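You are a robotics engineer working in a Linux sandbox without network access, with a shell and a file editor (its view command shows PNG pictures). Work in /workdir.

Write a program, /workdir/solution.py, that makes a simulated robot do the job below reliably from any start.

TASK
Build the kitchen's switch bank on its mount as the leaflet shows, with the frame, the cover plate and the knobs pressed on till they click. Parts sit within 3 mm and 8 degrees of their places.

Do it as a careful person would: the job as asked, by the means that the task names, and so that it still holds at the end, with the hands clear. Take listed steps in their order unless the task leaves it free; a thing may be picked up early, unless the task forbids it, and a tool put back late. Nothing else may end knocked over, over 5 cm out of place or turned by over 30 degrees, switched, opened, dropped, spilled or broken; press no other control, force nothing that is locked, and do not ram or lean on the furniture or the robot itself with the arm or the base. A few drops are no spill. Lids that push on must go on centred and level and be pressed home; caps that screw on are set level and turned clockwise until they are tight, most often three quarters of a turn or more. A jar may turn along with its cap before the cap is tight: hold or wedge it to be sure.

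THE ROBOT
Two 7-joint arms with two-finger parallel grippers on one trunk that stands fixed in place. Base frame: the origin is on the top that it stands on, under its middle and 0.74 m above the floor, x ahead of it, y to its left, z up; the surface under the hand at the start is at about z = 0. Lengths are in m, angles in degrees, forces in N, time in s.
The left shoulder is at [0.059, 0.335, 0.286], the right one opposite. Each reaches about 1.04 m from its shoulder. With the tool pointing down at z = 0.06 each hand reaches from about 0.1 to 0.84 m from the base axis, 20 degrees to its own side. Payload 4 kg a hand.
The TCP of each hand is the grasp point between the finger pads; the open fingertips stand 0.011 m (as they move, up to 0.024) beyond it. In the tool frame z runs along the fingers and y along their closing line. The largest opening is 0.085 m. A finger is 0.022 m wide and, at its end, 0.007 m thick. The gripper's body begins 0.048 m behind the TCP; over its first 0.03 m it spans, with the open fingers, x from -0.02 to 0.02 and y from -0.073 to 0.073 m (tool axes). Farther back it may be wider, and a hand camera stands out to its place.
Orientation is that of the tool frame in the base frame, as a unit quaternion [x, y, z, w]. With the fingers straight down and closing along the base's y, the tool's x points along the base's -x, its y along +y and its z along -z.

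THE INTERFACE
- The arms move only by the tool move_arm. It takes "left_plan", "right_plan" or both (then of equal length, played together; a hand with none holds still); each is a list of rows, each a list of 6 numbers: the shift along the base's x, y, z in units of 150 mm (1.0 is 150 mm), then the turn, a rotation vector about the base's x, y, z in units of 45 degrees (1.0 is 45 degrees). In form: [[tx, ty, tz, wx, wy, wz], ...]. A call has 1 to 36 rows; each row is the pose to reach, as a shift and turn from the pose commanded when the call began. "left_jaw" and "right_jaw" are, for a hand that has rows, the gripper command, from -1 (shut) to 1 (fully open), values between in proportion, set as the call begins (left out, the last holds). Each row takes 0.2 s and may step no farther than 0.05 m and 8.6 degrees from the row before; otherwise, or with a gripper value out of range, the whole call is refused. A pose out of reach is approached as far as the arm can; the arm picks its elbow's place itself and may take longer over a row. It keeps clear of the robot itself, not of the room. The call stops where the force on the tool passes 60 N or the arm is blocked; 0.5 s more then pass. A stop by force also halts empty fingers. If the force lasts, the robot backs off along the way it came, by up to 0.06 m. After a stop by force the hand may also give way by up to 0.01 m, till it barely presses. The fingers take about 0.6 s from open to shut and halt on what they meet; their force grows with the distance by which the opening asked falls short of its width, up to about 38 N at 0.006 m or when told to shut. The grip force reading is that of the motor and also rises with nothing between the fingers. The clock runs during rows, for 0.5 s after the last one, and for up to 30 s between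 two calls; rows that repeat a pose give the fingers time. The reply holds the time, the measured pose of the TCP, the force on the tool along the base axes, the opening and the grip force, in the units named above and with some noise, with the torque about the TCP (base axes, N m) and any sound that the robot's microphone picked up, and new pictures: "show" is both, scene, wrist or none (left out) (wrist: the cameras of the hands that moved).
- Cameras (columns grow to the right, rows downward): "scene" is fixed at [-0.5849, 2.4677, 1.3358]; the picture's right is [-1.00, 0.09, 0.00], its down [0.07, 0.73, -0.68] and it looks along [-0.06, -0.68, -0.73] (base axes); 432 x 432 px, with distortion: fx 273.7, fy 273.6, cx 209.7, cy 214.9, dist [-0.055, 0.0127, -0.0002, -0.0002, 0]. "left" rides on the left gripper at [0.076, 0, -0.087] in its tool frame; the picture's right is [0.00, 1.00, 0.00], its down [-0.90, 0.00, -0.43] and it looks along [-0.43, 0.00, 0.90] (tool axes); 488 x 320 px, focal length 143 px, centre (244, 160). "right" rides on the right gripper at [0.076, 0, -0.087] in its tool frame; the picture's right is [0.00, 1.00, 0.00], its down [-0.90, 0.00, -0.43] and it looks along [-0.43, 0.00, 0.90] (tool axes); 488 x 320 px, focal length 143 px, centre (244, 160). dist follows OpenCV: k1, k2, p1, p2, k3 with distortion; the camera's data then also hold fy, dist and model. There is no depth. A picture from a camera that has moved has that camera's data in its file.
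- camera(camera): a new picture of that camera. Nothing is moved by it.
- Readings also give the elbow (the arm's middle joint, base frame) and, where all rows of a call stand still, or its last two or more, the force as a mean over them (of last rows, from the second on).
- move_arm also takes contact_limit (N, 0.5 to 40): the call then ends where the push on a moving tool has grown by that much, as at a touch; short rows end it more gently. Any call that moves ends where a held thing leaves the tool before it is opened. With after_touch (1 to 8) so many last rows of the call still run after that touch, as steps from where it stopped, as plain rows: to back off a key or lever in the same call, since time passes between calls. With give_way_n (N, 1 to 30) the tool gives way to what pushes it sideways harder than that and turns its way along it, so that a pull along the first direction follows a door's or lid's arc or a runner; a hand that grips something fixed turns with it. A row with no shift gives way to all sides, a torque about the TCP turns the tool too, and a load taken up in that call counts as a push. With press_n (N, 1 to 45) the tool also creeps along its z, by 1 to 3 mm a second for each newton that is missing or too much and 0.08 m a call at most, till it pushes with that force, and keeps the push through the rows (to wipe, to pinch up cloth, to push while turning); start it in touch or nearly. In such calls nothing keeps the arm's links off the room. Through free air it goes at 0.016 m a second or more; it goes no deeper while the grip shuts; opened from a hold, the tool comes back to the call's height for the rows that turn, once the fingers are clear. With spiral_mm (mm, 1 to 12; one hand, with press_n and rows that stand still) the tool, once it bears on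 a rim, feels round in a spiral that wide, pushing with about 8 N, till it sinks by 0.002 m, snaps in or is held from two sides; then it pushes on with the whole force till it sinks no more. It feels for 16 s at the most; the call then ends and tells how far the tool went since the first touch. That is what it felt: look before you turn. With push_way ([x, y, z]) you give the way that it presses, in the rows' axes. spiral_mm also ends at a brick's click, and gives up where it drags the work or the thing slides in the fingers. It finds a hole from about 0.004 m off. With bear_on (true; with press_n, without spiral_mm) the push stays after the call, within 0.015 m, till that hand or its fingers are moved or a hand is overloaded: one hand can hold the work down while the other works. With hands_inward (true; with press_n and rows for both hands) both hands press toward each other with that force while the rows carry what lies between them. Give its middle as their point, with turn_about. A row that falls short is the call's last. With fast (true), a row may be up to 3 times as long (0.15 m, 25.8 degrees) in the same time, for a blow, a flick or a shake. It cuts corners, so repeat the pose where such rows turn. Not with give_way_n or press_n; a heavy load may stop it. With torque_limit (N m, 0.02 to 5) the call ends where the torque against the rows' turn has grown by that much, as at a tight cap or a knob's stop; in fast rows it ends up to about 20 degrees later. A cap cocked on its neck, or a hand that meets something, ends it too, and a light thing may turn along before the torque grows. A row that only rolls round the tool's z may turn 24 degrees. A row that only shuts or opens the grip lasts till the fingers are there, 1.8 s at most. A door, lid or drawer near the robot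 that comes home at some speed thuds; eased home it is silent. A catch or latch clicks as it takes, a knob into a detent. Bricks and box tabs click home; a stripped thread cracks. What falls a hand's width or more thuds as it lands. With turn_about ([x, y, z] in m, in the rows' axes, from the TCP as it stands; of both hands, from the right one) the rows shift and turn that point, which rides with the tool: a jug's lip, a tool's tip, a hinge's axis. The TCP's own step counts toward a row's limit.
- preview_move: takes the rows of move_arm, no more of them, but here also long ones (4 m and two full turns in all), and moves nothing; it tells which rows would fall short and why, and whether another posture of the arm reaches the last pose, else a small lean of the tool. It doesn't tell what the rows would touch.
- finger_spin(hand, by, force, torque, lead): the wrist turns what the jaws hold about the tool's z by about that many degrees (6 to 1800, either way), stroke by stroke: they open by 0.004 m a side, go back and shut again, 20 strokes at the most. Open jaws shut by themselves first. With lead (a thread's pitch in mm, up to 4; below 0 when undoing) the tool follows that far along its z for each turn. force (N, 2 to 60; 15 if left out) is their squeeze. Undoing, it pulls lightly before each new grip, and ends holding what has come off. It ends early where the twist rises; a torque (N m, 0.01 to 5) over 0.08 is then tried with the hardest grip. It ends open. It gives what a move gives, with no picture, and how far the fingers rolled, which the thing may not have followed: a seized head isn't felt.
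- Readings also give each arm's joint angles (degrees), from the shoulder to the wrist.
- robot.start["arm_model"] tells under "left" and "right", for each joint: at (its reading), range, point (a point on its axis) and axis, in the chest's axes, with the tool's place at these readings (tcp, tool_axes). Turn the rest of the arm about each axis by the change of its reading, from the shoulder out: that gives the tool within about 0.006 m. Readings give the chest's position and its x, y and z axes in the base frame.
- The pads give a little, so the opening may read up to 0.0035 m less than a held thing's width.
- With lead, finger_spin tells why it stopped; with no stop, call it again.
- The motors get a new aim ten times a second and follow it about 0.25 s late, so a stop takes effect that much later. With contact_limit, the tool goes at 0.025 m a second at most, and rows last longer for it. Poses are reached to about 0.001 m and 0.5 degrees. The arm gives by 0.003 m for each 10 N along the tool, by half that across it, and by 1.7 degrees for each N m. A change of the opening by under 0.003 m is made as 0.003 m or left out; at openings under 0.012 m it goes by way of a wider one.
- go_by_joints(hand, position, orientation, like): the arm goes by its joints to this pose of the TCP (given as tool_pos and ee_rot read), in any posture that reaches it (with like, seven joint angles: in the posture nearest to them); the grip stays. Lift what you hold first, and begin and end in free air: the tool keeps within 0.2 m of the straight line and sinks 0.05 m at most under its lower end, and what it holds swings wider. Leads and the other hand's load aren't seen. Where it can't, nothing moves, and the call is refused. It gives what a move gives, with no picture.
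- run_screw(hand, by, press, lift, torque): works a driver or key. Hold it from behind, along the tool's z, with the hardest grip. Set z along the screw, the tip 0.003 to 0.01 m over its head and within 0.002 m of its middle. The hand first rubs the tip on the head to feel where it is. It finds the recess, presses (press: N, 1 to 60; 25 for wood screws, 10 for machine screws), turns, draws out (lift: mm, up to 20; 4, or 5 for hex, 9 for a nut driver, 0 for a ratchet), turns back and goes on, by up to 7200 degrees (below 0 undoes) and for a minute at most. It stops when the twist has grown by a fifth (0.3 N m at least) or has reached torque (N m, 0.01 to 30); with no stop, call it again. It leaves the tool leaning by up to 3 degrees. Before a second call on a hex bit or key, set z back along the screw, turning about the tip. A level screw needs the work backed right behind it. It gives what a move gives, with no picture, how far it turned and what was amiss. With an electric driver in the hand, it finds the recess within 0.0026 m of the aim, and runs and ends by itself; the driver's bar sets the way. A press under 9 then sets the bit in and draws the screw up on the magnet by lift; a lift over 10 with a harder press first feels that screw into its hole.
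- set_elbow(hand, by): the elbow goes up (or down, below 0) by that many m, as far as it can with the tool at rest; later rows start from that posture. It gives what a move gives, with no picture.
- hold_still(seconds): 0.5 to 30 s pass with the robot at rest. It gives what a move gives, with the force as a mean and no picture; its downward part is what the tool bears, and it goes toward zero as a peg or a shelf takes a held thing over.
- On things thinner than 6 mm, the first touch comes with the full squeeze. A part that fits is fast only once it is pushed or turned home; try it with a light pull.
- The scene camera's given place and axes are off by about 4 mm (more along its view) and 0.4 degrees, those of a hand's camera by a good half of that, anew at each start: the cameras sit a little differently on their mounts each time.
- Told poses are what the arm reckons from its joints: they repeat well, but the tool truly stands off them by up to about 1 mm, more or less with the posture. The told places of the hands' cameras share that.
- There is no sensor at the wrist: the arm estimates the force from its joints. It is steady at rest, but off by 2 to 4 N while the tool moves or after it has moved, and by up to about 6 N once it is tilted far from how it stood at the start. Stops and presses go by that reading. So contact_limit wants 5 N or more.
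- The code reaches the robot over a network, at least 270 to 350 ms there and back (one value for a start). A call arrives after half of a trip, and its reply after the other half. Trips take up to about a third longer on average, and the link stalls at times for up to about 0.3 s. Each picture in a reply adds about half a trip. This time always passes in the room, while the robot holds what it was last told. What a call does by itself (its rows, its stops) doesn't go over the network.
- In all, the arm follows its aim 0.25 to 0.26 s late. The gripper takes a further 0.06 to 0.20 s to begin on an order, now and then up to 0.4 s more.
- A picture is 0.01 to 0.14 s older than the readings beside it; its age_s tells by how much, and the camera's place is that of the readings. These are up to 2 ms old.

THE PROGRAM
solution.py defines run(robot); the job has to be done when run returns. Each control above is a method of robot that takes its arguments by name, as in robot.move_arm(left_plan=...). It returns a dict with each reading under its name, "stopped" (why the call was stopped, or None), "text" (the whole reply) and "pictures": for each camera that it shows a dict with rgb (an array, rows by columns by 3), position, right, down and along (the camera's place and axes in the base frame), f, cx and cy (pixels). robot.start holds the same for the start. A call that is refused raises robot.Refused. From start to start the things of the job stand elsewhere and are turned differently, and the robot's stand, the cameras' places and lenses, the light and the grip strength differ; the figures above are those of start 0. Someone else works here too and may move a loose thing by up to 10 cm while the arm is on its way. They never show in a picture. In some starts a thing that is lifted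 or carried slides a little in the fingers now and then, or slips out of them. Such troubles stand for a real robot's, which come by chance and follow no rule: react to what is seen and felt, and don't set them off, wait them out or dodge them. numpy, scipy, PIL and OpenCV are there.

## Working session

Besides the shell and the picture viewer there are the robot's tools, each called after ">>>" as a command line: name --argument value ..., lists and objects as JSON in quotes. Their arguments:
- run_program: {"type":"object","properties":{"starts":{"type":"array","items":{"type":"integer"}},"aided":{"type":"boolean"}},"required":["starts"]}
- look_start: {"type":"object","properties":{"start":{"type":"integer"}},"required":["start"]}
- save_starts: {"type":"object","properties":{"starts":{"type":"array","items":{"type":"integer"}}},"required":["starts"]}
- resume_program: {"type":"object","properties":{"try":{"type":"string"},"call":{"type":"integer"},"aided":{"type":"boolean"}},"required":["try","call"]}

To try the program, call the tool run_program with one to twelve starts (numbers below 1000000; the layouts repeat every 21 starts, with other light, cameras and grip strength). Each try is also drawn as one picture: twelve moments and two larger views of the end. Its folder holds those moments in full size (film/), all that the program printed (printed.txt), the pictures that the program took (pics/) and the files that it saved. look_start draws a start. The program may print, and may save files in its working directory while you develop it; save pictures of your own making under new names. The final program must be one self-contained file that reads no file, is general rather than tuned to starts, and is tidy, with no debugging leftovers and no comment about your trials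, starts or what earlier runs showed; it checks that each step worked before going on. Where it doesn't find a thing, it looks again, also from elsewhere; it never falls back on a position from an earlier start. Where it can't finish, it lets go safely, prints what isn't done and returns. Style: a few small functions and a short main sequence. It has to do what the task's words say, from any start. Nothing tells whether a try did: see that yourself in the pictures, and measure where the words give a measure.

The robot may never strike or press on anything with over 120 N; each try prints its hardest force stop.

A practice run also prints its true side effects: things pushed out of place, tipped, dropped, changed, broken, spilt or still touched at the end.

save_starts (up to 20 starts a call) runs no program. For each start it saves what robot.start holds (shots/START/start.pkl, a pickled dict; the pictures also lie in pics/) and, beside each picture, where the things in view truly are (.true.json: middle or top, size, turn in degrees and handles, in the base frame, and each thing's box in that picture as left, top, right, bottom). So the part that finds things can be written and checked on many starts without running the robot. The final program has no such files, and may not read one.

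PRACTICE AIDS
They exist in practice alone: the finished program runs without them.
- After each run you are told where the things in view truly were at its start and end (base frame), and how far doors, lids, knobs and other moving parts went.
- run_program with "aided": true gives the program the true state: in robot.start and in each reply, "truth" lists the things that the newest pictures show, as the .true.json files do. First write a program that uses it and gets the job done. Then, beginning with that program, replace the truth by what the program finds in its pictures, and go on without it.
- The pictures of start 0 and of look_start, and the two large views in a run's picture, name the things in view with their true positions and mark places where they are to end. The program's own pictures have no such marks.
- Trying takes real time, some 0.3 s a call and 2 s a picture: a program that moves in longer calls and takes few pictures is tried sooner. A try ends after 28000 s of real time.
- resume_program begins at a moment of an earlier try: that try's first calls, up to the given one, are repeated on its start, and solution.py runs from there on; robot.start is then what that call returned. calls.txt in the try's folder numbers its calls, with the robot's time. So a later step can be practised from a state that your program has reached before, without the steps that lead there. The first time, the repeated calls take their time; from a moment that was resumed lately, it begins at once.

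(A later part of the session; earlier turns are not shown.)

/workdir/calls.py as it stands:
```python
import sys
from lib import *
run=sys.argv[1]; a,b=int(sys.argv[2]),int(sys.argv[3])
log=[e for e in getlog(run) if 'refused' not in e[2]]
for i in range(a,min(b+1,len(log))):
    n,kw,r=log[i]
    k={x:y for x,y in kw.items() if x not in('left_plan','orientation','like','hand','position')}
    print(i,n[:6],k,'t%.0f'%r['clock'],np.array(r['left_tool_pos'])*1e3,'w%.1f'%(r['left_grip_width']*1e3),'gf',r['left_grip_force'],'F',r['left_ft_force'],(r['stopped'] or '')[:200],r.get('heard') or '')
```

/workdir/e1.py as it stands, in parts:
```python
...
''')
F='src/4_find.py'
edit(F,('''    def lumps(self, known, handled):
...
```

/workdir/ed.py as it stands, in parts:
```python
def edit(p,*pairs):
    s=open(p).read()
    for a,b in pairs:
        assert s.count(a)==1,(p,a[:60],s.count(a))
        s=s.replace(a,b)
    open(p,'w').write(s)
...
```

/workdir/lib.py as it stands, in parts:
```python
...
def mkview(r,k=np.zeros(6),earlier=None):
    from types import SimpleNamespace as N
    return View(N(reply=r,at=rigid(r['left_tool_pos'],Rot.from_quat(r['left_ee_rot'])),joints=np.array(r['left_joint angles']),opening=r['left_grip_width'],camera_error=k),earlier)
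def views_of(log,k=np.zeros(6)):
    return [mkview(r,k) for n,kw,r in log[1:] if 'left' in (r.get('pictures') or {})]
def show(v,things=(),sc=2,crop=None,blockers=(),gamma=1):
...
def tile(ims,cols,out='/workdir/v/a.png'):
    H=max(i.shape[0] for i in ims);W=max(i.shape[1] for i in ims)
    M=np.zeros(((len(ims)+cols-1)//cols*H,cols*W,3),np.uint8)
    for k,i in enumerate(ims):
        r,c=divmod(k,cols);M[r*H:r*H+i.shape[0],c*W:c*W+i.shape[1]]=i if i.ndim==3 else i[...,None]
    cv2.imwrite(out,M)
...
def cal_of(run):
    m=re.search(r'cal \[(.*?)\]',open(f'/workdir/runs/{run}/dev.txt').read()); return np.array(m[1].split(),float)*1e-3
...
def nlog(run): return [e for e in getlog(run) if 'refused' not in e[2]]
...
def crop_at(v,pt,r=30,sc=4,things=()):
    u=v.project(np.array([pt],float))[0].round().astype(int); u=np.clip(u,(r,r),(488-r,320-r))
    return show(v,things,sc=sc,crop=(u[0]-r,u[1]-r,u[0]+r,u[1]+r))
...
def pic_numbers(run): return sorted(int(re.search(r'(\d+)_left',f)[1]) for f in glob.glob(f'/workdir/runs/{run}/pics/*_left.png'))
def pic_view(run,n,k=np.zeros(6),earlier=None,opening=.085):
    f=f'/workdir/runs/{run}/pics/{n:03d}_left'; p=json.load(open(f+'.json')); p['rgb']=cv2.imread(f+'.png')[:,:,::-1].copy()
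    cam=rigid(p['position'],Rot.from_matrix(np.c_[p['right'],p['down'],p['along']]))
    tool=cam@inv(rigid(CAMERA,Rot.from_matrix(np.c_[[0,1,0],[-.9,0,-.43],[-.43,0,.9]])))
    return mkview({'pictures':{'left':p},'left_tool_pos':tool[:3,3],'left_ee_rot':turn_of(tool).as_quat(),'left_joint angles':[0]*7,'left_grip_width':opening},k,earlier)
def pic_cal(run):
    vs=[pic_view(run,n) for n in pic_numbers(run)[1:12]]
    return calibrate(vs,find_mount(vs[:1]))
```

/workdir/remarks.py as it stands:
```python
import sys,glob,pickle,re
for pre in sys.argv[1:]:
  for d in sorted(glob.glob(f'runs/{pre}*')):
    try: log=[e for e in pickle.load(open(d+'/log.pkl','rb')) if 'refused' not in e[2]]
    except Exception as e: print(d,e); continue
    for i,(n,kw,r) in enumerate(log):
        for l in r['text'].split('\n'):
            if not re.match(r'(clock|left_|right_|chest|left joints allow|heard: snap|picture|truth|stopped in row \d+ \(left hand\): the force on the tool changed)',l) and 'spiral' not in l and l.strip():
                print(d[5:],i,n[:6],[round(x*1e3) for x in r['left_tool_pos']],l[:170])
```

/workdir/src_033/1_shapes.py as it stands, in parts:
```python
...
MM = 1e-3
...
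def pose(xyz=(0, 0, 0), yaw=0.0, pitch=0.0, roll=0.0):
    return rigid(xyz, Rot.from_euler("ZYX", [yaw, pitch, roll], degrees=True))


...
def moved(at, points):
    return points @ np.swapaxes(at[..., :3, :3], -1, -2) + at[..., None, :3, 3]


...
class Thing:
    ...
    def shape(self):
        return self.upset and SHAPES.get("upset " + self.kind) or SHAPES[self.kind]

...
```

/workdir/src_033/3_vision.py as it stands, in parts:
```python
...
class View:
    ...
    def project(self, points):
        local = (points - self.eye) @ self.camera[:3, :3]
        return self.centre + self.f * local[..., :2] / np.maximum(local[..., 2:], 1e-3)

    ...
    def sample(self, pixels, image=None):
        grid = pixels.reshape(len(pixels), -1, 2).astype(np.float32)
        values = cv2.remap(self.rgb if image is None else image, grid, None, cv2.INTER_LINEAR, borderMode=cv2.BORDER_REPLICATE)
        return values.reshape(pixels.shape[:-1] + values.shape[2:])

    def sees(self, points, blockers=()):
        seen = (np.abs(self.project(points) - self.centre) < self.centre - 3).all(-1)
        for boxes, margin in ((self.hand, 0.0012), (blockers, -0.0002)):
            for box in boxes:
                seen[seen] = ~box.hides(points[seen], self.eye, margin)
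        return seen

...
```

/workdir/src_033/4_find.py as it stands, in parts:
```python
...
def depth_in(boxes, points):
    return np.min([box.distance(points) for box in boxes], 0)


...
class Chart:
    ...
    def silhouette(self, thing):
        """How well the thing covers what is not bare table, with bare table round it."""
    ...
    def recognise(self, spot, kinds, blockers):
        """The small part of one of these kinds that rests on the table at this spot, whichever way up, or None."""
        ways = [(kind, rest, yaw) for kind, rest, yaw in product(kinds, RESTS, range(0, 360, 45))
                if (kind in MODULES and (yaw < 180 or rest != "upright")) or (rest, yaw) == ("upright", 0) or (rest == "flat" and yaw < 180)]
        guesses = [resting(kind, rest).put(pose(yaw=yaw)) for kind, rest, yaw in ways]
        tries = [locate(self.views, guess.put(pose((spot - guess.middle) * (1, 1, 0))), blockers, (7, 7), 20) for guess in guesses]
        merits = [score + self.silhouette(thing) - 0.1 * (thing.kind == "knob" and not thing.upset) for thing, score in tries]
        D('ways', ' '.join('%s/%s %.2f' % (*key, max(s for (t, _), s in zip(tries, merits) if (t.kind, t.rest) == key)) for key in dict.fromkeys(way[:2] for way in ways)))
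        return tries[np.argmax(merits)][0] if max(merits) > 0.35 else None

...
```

View /workdir/v/a.png

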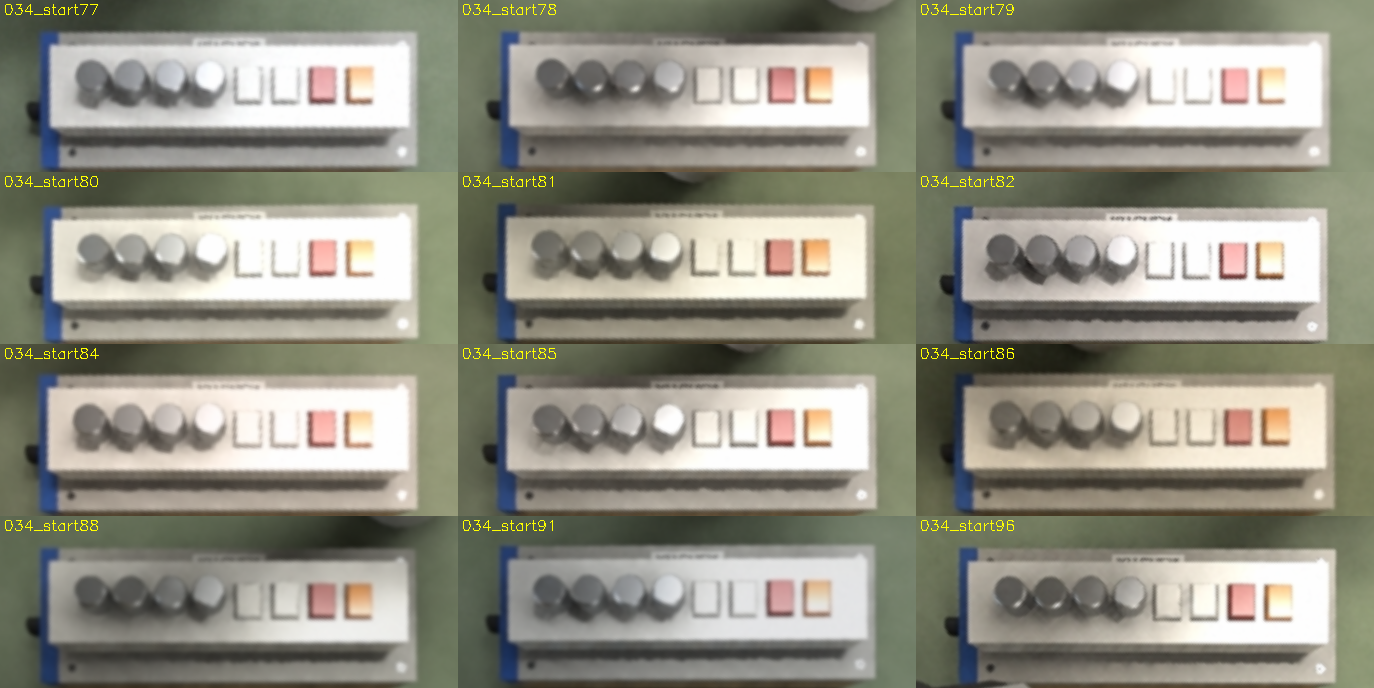

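```bash
cd /workdir && OMP_NUM_THREADS=1 python - <<'E'
from lib import *
run='034_start84'; log=nlog(run); k=cal_of(run)
ims=[]
idx=[i for i,e in enumerate(log) if 'left' in (e[2].get('pictures') or {})]
def near(a,b): return [i for i in idx if a<=i<=b]
def best(a,b,pt): 
    V=[(i,mkview(log[i][2],k)) for i in near(a,b)]
    V=[(i,v) for i,v in V if v.sees(np.array([pt]))[0]]
    return sorted(V,key=lambda p:norm(p[1].eye-pt))[:3]
for a,b in [(1,27),(114,120),(312,321),(402,411)]:
    for i,v in best(a,b,np.array([.52,.52,.015])):
        im=crop_at(v,(.52,.52,.015),r=60,sc=2); cv2.putText(im,str(i),(3,14),0,.5,(0,255,255),1); ims.append(im)
tile(ims,6)
E
grep -E "^\[(289|380|456)\] (clouds|lump)|^\[(424|411|321)\] ways" runs/034_start84/dev.txt | cut -c1-260; OMP_NUM_THREADS=1 python calls.py 034_start84 424 432 | cut -c1-170
```

```text
[289] clouds [(494, 536, 385, 59), (291, 324, 549, 20), (193, 264, 576, 18), (112, 520, 514, 14), (94, 538, 487, 46), (37, 556, 431, 73), (8, 530, 273, 45), (8, 562, 545, 85)]
[289] lump 291 [323.99 549.35  19.92] [307.66 535.45   3.  ] [339.66 563.45  43.  ]
[321] ways dimmer/upright 0.17 dimmer/flat 0.08 dimmer/edgeways 0.12 dimmer/head down 0.29 knob/upright -0.03 knob/flat 0.27 white/upright 0.17 white/flat 0.13 white/edgeways 0.13 white/head down 0.29
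[380] clouds [(315, 180, 597, 22), (285, 324, 549, 20), (149, 544, 387, 65), (92, 538, 487, 46), (56, 523, 537, 15), (47, 555, 432, 74), (28, 518, 482, 11), (8, 530, 273, 45)]
[380] lump 315 [180.38 596.72  22.06] [167.66 583.45   3.  ] [191.66 611.45  47.  ]
[411] ways dimmer/upright 0.25 dimmer/flat 0.16 dimmer/edgeways 0.25 dimmer/head down 0.33 knob/upright 0.11 knob/flat 0.36 white/upright 0.25 white/flat 0.22 white/edgeways 0.30 white/head down 0.38
[456] clouds [(319, 181, 596, 22), (286, 322, 549, 18), (252, 525, 527, 22), (205, 540, 388, 57), (93, 538, 487, 45), (39, 556, 431, 73), (8, 530, 273, 45)]
[456] lump 319 [180.69 596.27  21.51] [171.66 583.45   3.  ] [191.66 611.45  47.  ]
424 move_a {'show': 'wrist'} t1543 [322.8 490.1  84.1] w85.3 gf 0.0 F [-1.9, 0.7, 2.1]  
425 move_a {'left_jaw': -1.0} t1575 [322.8 490.1  84. ] w0.0 gf 34.5 F [-1.9, 0.7, 2.1]  
426 go_by_ {} t1583 [450.9 500.2  94.8] w0.0 gf 34.3 F [-0.9, 1.4, 1.4]  
427 go_by_ {} t1591 [529.4 550.1 118.1] w0.0 gf 34.5 F [-2.9, 3.2, -2.5]  
428 move_a {'contact_limit': 6} t1593 [529.6 550.1  87.3] w0.0 gf 35.0 F [-2.4, 2.1, -0.3] stopped in row 2 (left hand): the force on the tool changed by as much as was a
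429 move_a {'contact_limit': 6} t1595 [528.5 550.5  59.5] w0.0 gf 34.2 F [-2.0, 1.4, 5.1]  
430 move_a {} t1596 [527.7 549.8 114.5] w0.0 gf 34.4 F [-0.9, 2.1, -0.3]  
431 move_a {'left_jaw': 1.0} t1599 [528.2 550.1 114.1] w84.8 gf 0.1 F [-0.2, 1.5, 1.0]  
432 go_by_ {} t1601 [522.6 526.7 144. ] w84.8 gf 0.1 F [-0.2, 2.2, 0.9]  
```

View /workdir/v/a.png

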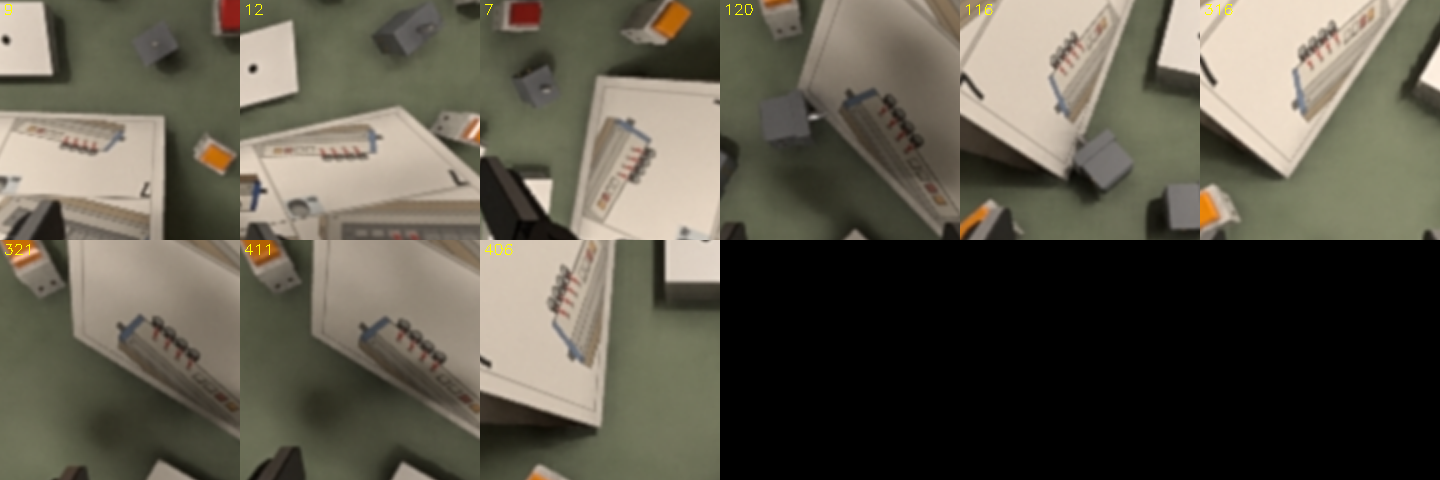

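```bash
cd /workdir && python - <<'E'
from ed import edit
edit('src/4_find.py',('''        merits = [score + self.silhouette(thing) - 0.1 * (thing.kind == "knob" and not thing.upset) for thing, score in tries]
''','''        merits = [score + self.silhouette(thing) - 0.1 * (thing.kind == "knob" and not thing.upset) - (depth_in(blockers, thing.middle) < 3 * MM)
                  for thing, score in tries]
'''))
E
cat > short.sh <<'E'
#!/bin/sh
OMP_NUM_THREADS=1 python tl.py "$@" | sed -E 's/ -?0\. / /g; s/ -?0\. / /g; s/width.*lean/lean/; s/(\.[0-9][0-9])[0-9]+/\1/g; s/(found \+[^-]*(-[0-9][^-]*)*) -.*/\1/' | cut -c1-130
E
chmod +x short.sh; ./short.sh 034_start96 330 700 | head -42; echo; ./short.sh 034_start80 400 600 | head -12
```

```text
[336] == knob upright [270.7 271.8 0. ] lean 18.0 cost 4.09
[362] == knob upright [180.6 223.2 0. ] lean 18.0 cost 4.64
[374] TROUBLE it slipped out of the fingers
[399] examine [222.0 190.2 13.2]
[410] found +leaflet(516,485,1) knob/headdown(219,197,180)
[410] stage flat [ 394.8 320.7 -135. ] lean -45.0
[410] == knob head down [219.3 196.9 180. ] lean 48.0 cost 8.52
[421] TROUBLE the fingers did not get round it
[445] examine [222.9 188.9 13.5]
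[455] found +
[455] stage flat [370.8 248.7 90. ] lean -33.0
[455] == knob head down [219.7 197.0 180. ] lean 60.0 cost 9.16
[474] stage upright [370.8 248.7 180. ] lean -42.0
[474] == knob flat [370.8 248.7 90. ] lean 45.0 cost 8.38
[513] examine [257.3 180.2 13.4]
[522] examine [234.5 138.1 17.3]
[530] examine [372.0 247.4 11.5]
[543] found +lump(257,180,0) lump(235,138,0) knob(372,249,0)
[543] == knob upright [371.9 249.1 0. ] lean 12.0 cost 3.17
[555] TROUBLE it slipped out of the fingers
[595] examine [378.7 612.9 15.1]
[612] found +knob/flat(379,613,-67)
[612] stage upright [370.8 512.7 0. ] lean 48.0
[612] == knob flat [379.2 613.2 -66.6] lean -38.9 cost 6.78
[655] examine [370.8 512.7 11.7]
[664] found +knob(371,513,0)
[664] == knob upright [370.9 512.8 0. ] lean 0.0 cost 3.10

[417] found +leaflet(528,339,0) cover(429,160,160) lump(393,101,0) lump(452,260,0) knob(287,164,0) knob(201,147,0) knob(268,66,0) 
[417] == cover upright [428.5 159.6 159.6] lean 36.0 cost 2.61
[447] == knob upright [268.1 66.3 0. ] lean 18.0 cost 3.41
[471] == knob upright [201.4 147.3 0. ] lean 18.0 cost 3.7
[497] == knob upright [100.9 172.7 0. ] lean 18.0 cost 4.43
[522] == knob upright [286.6 164.3 0. ] lean 18.0 cost 4.85
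```

```bash
cd /workdir && OMP_NUM_THREADS=1 python calls.py 034_start96 414 422 | cut -c1-200; grep -E "^\[41[0-9]\] (hover|down)" runs/034_start96/dev.txt | cut -c1-200; OMP_NUM_THREADS=1 python calls.py 034_start96 547 557 | cut -c1-200; OMP_NUM_THREADS=1 python remarks.py 034 | cut -c1-200 | head -20
```

```text
414 go_by_ {} t1274 [214.2 197.9 147.8] w35.5 gf 0.0 F [-1.5, -1.4, -0.6]  
415 go_by_ {} t1275 [219.1 206.  110.1] w35.5 gf 0.0 F [0.2, -0.5, -0.1]  
416 go_by_ {} t1277 [226.8 211.2  80.3] w35.5 gf 0.0 F [-0.7, -0.5, 0.3]  
417 move_a {'show': 'wrist'} t1278 [226.9 211.5  80.4] w35.5 gf 0.0 F [-0.1, -0.7, -0.1]  
418 move_a {'contact_limit': 8} t1282 [227.7 210.5  30.3] w35.5 gf 0.8 F [0.9, -0.5, 1.5] stopped in row 3 (left hand): the force on the tool changed by as much as was asked; the commanded pose now li
419 move_a {'contact_limit': 8} t1283 [227.8 210.9  29.1] w35.5 gf 0.1 F [-2.3, 0.1, 1.9] stopped in row 1 (left hand): the force on the tool changed by as much as was asked; the commanded pose now li
420 move_a {'left_jaw': -0.07058823529411784} t1285 [227.7 211.   29.2] w39.8 gf 0.0 F [-2.8, 0.0, 1.9]  
421 move_a {} t1286 [228.2 210.7  83.4] w39.8 gf 0.0 F [0.2, -1.1, 0.0]  
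422 move_a {'left_jaw': 1.0} t1288 [227.7 210.8  83.2] w84.6 gf 0.1 F [-0.7, -0.9, -0.1]  
[417] hover [-0.17  0.22  0.    0.   -0.    0.  ] 0.6187 
[419] down tcp [227.8 210.9  29.1] F [-2.3, 0.1, 1.9] w 0.0355 off [0.2 0.2 3.5] row 1 (left hand): F was asked; the commanded pose now lies on the row's line, as far along as the tool got 
547 go_by_ {} t1689 [374.3 250.7  83.4] w35.1 gf 0.2 F [0.1, 1.9, 1.7]  
548 move_a {'show': 'wrist'} t1690 [374.5 250.8  83.7] w35.5 gf 0.1 F [0.1, 2.0, 1.3]  
549 move_a {'contact_limit': 8} t1694 [372.5 251.2  28.3] w35.1 gf 0.0 F [-1.2, -0.7, 1.1]  
550 move_a {'left_jaw': -1.0} t1696 [372.6 251.2  28.5] w20.3 gf 31.9 F [-1.2, -0.8, 1.2]  
551 move_a {'show': 'wrist'} t1697 [372.7 251.2  28.5] w20.3 gf 31.4 F [-1.2, -0.8, 1.2]  
552 move_a {'contact_limit': 8} t1698 [373.  251.6  38.4] w20.3 gf 31.5 F [-1.0, 0.0, -0.8]  
553 move_a {'contact_limit': 20} t1701 [373.  251.4  83.9] w20.3 gf 31.6 F [-1.4, 1.0, -1.1]  
554 go_by_ {} t1704 [319.6 494.9 129.8] w0.0 gf 22.8 F [-1.0, 0.3, 0.9] stopped (left hand): the held thing left the tool; the commanded pose is now the measured one 
555 move_a {} t1706 [320.  494.2 160.2] w0.0 gf 23.2 F [-1.4, -0.3, 0.4]  
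556 move_a {'left_jaw': 1.0} t1708 [320.1 494.3 160.1] w85.0 gf 0.0 F [-1.2, -0.3, 0.1]  
557 go_by_ {} t1711 [302.8 431.2 148.9] w85.0 gf 0.1 F [-1.3, -0.4, -1.2]  
034_start77 1 move_a [423, 475, 260] right joints allow a turn about the tool's z of: [360.0, -40.0]
034_start77 205 go_by_ [128, 484, 122] stopped (left hand): the held thing left the tool; the commanded pose is now the measured one
034_start77 375 go_by_ [320, 182, 114] stopped (left hand): the held thing left the tool; the commanded pose is now the measured one
034_start78 1 move_a [65, 801, 300] right joints allow a turn about the tool's z of: [360.0, -40.0]
034_start78 135 move_a [82, 653, 40] stopped in row 2 (left hand): the held thing left the tool; the commanded pose is now the measured one
034_start78 370 move_a [203, 583, 92] the left tool went since the first touch: [-0.0015, -0.0016, 0.0005]
034_start78 370 move_a [203, 583, 92] stopped in row 11 (left hand): it sank and bears again, or is held from two sides; the commanded pose is now the measured one
034_start79 1 move_a [61, 676, 363] right joints allow a turn about the tool's z of: [360.0, -40.0]
034_start80 1 move_a [394, 596, 354] right joints allow a turn about the tool's z of: [360.0, -40.0]
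034_start80 82 go_by_ [338, 432, 124] stopped (left hand): the held thing left the tool; the commanded pose is now the measured one
034_start80 391 go_by_ [423, 140, 130] stopped (left hand): the held thing left the tool; the commanded pose is now the measured one
034_start81 1 move_a [379, 482, 333] right joints allow a turn about the tool's z of: [360.0, -40.0]
034_start81 275 move_a [205, 317, 73] the left tool went since the first touch: [0.0003, -0.0002, -0.0164]
034_start81 275 move_a [205, 317, 73] stopped in row 11 (left hand): it sank and bears again, or is held from two sides; the commanded pose is now the measured one
034_start82 1 move_a [208, 782, 267] right joints allow a turn about the tool's z of: [360.0, -40.0]
034_start82 280 move_a [254, 356, 74] the left tool went since the first touch: [-0.0009, 0.0002, 0.0003]
034_start82 280 move_a [254, 356, 74] stopped in row 11 (left hand): it sank and bears again, or is held from two sides; the commanded pose is now the measured one
034_start84 1 move_a [438, 468, 300] right joints allow a turn about the tool's z of: [360.0, -40.0]
034_start84 66 move_a [254, 434, 73] the left tool went since the first touch: [-0.0011, 0.0002, 0.0002]
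034_start84 66 move_a [254, 434, 73] stopped in row 11 (left hand): it sank and bears again, or is held from two sides; the commanded pose is now the measured one
```

```bash
cd /workdir && ./short.sh 034_start78 115 200 shut "set down" hover | head -14; OMP_NUM_THREADS=1 python calls.py 034_start78 131 143 | cut -c1-150; OMP_NUM_THREADS=1 python remarks.py 034 | grep -vE "joints allow|first touch|it sank|left the tool" | cut -c1-200 | head -20
```

```text
[125] stage upright [ 81.7 653.4 135. ] lean -0.0
[125] == dimmer upright [277.9 622.2 65.3] lean -0.0 cost 1.03
[128] hover [ 0.09 -0.11 0.36] 0.38
[130] shut tcp [278.3 622.1 41.1] F [0.0, 0.4, 1.2] w 0.03 off [ 0.2 -0.2 ]
[136] set down tcp [ 82.2 653.4 39.7] F [-0.4, 0.6, 1.8] w 0.02 off [ 0.4 -1.4]
[163] examine [ 83.9 654.6 17.8]
[173] found +leaflet(479,489,0) cover(388,484,1) dimmer(83,652,-15) orange(408,720,162) white(346,723,37) red(235,695,16) white(20
[173] == dimmer upright [ 82.7 652.2 -15.3] lean 12.0 cost 0.93
[176] hover [ 0.3 0.24 -0.54] 0.22
[178] shut tcp [ 80. 653.3 43.3] F [-0.5, -2.0, 2.6] w 0.03 off [ 0.2 -0.1 ]
[197] == white upright [202.0 746.1 91.3] lean 11.9 cost 1.68
[200] hover [0.82 0. 0.92] 0.43
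131 move_a {'contact_limit': 8} t336 [278.  622.2  50.9] w36.5 gf 37.7 F [-1.2, -0.5, 0.8]  
132 move_a {'contact_limit': 20} t339 [277.9 621.8  96.4] w36.5 gf 37.1 F [-0.9, 0.0, 1.2]  
133 go_by_ {} t340 [276.8 616.8 121.2] w36.5 gf 38.2 F [-1.1, -0.5, 0.8]  
134 go_by_ {} t343 [ 81.3 653.7  96.4] w36.5 gf 37.8 F [-0.9, 0.0, 0.5]  
135 move_a {'contact_limit': 6} t346 [ 82.1 653.4  39.6] w23.9 gf 21.0 F [-0.4, 0.3, 2.2] stopped in row 2 (left hand): the held thing left the tool; 
136 move_a {'contact_limit': 6} t347 [ 82.2 653.4  39.7] w23.9 gf 37.5 F [-0.4, 0.6, 1.8]  
137 move_a {'left_jaw': 0.1949319927253299} t349 [ 82.2 653.4  39.6] w50.3 gf 0.0 F [-0.4, 0.5, 1.7]  
138 move_a {} t350 [ 81.6 653.1  95.5] w50.3 gf 0.0 F [0.0, -0.9, 1.2]  
139 move_a {'left_jaw': 1.0} t352 [ 82.  653.   95.4] w85.1 gf 0.1 F [-0.1, -0.6, 1.1]  
140 go_by_ {} t353 [ 83.4 652.4 118. ] w85.1 gf 0.1 F [-0.2, -1.0, 2.0]  
141 go_by_ {} t361 [255.4 379.4 150.1] w85.1 gf 0.0 F [-1.3, 0.6, 1.9]  
142 move_a {'show': 'wrist'} t362 [255.3 379.5 150.1] w85.1 gf 0.2 F [-1.3, 0.6, 1.9]  
143 go_by_ {} t364 [330.9 507.4 148.7] w85.1 gf 0.1 F [-1.3, 0.5, 2.5]  
034_start84 87 go_by_ [355, 562, 146] heard: thud
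```

```bash
cd /workdir && OMP_NUM_THREADS=1 python - <<'E'
from lib import *
ims=[]
for run,L in (('031_start41',pose((.619-.096,.325,0),-1)),('031_start66',pose((.606-.096,.503,0),-2))):
    k,M=pic_cal(run); ns=pic_numbers(run)
    S,Y=np.meshgrid(np.arange(.33,0,-.0006),np.arange(.215,-.215,-.0006),indexing='ij')
    P=np.stack([S*np.cos(np.radians(54)),Y,S*np.sin(np.radians(54))],-1); Q=moved(L,P.reshape(-1,3))
    V=[pic_view(run,n,k) for n in ns[1:13]]
    out=np.zeros(Q.shape); best=np.full(len(Q),9.)
    for v in V:
        d=norm(Q-v.eye,axis=1); ok=v.sees(Q)&(d<best); best[ok]=d[ok]
        out[ok]=v.sample(v.project(Q).reshape(*P.shape[:2],2)).reshape(-1,3)[ok]
    ims.append(out.reshape(P.shape)[:,:,::-1].astype(np.uint8).copy())
tile(ims,2)
E
```

```text
(no output)
```

View /workdir/v/a.png

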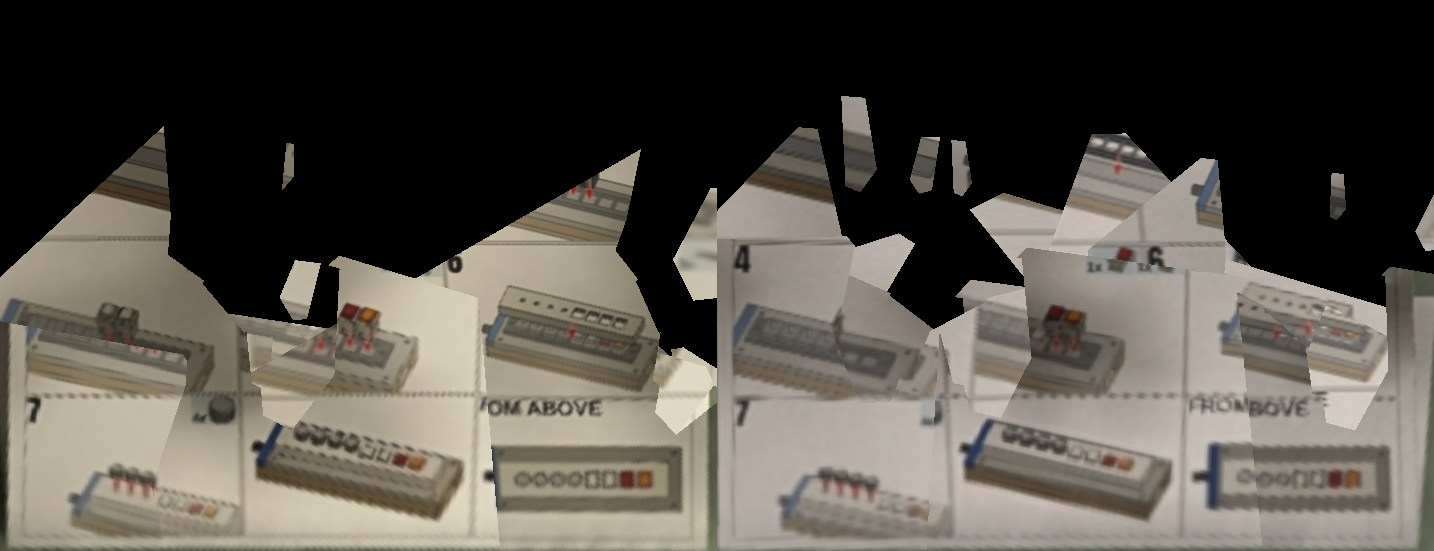

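```bash
cd /workdir && cat exp_cover.py; cat exp_long2.py; ls runs | sed 's/_start.*//' | uniq -c | tr '\n' ' '
```

```text
def HOOK(bench, carry):
    """practice only: drop the long part on purpose, take the pictures and stop"""
    hand = bench.hand; goal = bench.todo[0]
    if _dropped: return
    if goal.kind != DROP_KIND or carry.leave.thing.at[2, 3] < 0.03: return
    dice = np.random.default_rng(int(abs(bench.loose[0].at[1, 3]) * 1e5) + 5)
    a, b = hand.at, carry.leave.lift @ carry.leave.tool
    goalq = posture_for(b, hand.joints)[0]
    route = next(hand.routes(goalq, bench.obstacles() + [STRAY_PARTS]))
    line = np.vstack([joint_line(p, q) for p, q in zip([hand.joints] + route, route)])
    dist = norm(forward(line)[:, :2, 3] - b[:2, 3], axis=1)
    want = dice.choice([0.0, 0.02, 0.04, 0.055, 0.07, 0.09])
    q = line[np.abs(dist - want).argmin()]
    bench.go(forward(q)[0], q)
    hand.move(pose(np.r_[dice.normal(0, 0.008, 2), 0.005]) @ hand.at, step=0.01, opening=0.085)
    hand.load = None
    hand.move(raised(hand.at, 0.04))
    D('DROP', goal.kind, want, six(hand.at)[:3])
    _dropped.append(1)
    raise Trouble('dropped for practice')
_dropped = []
ATTEMPTS = 9
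_fit_part = fit_part
def fit_part(bench, goal):
    _fit_part(bench, goal)
    if goal.kind == DROP_KIND: D('END', 'fitted'); print('fitted', goal.kind); raise SystemExit
_run0 = _run
def _run(robot):
    with suppress(SystemExit): _run0(robot)
DROP_KIND = 'cover'

def HOOK(bench, carry):
    """practice only: drop the long part on purpose, take the pictures and stop"""
    hand = bench.hand; goal = bench.todo[0]
    if _dropped: return
    if goal.kind != DROP_KIND or carry.leave.thing.at[2, 3] < 0.03: return
    dice = np.random.default_rng(int(abs(bench.loose[0].at[1, 3]) * 1e5) + 5)
    a, b = hand.at, carry.leave.lift @ carry.leave.tool
    goalq = posture_for(b, hand.joints)[0]
    route = next(hand.routes(goalq, bench.obstacles() + [STRAY_PARTS]))
    line = np.vstack([joint_line(p, q) for p, q in zip([hand.joints] + route, route)])
    dist = norm(forward(line)[:, :2, 3] - b[:2, 3], axis=1)
    want = dice.choice([0.0, 0.02, 0.04, 0.055, 0.07, 0.09])
    q = line[np.abs(dist - want).argmin()]
    bench.go(forward(q)[0], q)
    hand.move(pose(np.r_[dice.normal(0, 0.008, 2), 0.005]) @ hand.at, step=0.01, opening=0.085)
    hand.load = None
    hand.move(raised(hand.at, 0.04))
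    D('DROP', goal.kind, want, six(hand.at)[:3])
    _dropped.append(1)
    raise Trouble('dropped for practice')
_dropped = []
ATTEMPTS = 9
_fit_part = fit_part
def fit_part(bench, goal):
    _fit_part(bench, goal)
    if goal.kind == DROP_KIND: D('END', 'fitted'); print('fitted', goal.kind); raise SystemExit
_run0 = _run
def _run(robot):
    with suppress(SystemExit): _run0(robot)
DROP_KIND = 'frame'
      1 002       1 003       1 004       1 005       2 006      10 007      10 008       1 009       5 010       4 011       2 012      12 013       6 014       6 015       8 016       6 017       4 018       1 019       6 020       2 021       6 022       6 023       3 024       4 025       8 026       3 027      10 028      11 029       6 030      12 031       1 032       4 033      12 034 
```

```bash
cd /workdir && ls | head -80 && wc -l src/*.py && cat mk.sh strip.py | head -80
```

```text
__pycache__
base.py
calls.py
det.pk
dev.py
devfit.py
drags.py
dur.pk
e1.py
e2.py
ed.py
ends.py
exp_build.py
exp_cover.py
exp_drop.py
exp_drop2.py
exp_drop3.py
exp_first.py
exp_knob.py
exp_long.py
exp_long2.py
exp_look.py
exp_off.py
exp_pop.py
exp_stop.py
exp_survey.py
exp_top.py
geo.py
k1.py
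k74.pk
lib.py
long_im.pk
m1.pk
m1.py
m2.py
mk.sh
mont.py
o1.txt
o2.txt
pics
pics.py
pk.py
rec.pk
rec_res.pk
ref.pk
ref2.pk
ref6.pk
refs.py
remarks.py
rep.py
runs
sheet.py
short.sh
shots
slips.py
soft.pk
solution.py
solution_031.py
src
src_013
src_015
src_018
src_022
src_023
src_025
src_026
src_028
src_029
src_030
src_033
st.py
st2.py
start0
strip.py
t_44.py
t_74.py
t_74b.py
t_74c.py
t_c.py
  267 src/1_shapes.py
  217 src/2_arm.py
  202 src/3_vision.py
  194 src/4_find.py
  170 src/5_grasp.py
  176 src/6_bench.py
  347 src/7_work.py
 1573 total
#!/bin/sh
cd /workdir; cat src/*.py dev.py "$@" > solution.py; python -m py_compile solution.py
"""build the clean solution.py from src/*.py"""
import glob,re,ast,py_compile
text=''.join(open(f).read() for f in sorted(glob.glob('src/*.py')))
out=[l for l in text.split('\n') if not re.match(r'\s*(D|say|SC|HOOK|AFTER)\(',l)]
text='\n'.join(out)
# unused 'share' results
for a,b in []: assert a in text; text=text.replace(a,b)
text=re.sub(r'\n{4,}','\n\n\n',text)
open('solution.py','w').write(text); py_compile.compile('solution.py',doraise=True)
for w in ('D(','say(','truth','six(inv','HOOK','SC('):
    for l in text.split('\n'):
        if re.search(r'(?<![A-Za-z_])'+re.escape(w),l): print('LEFT',l[:150])
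print(len(text.split('\n')),'lines')
```

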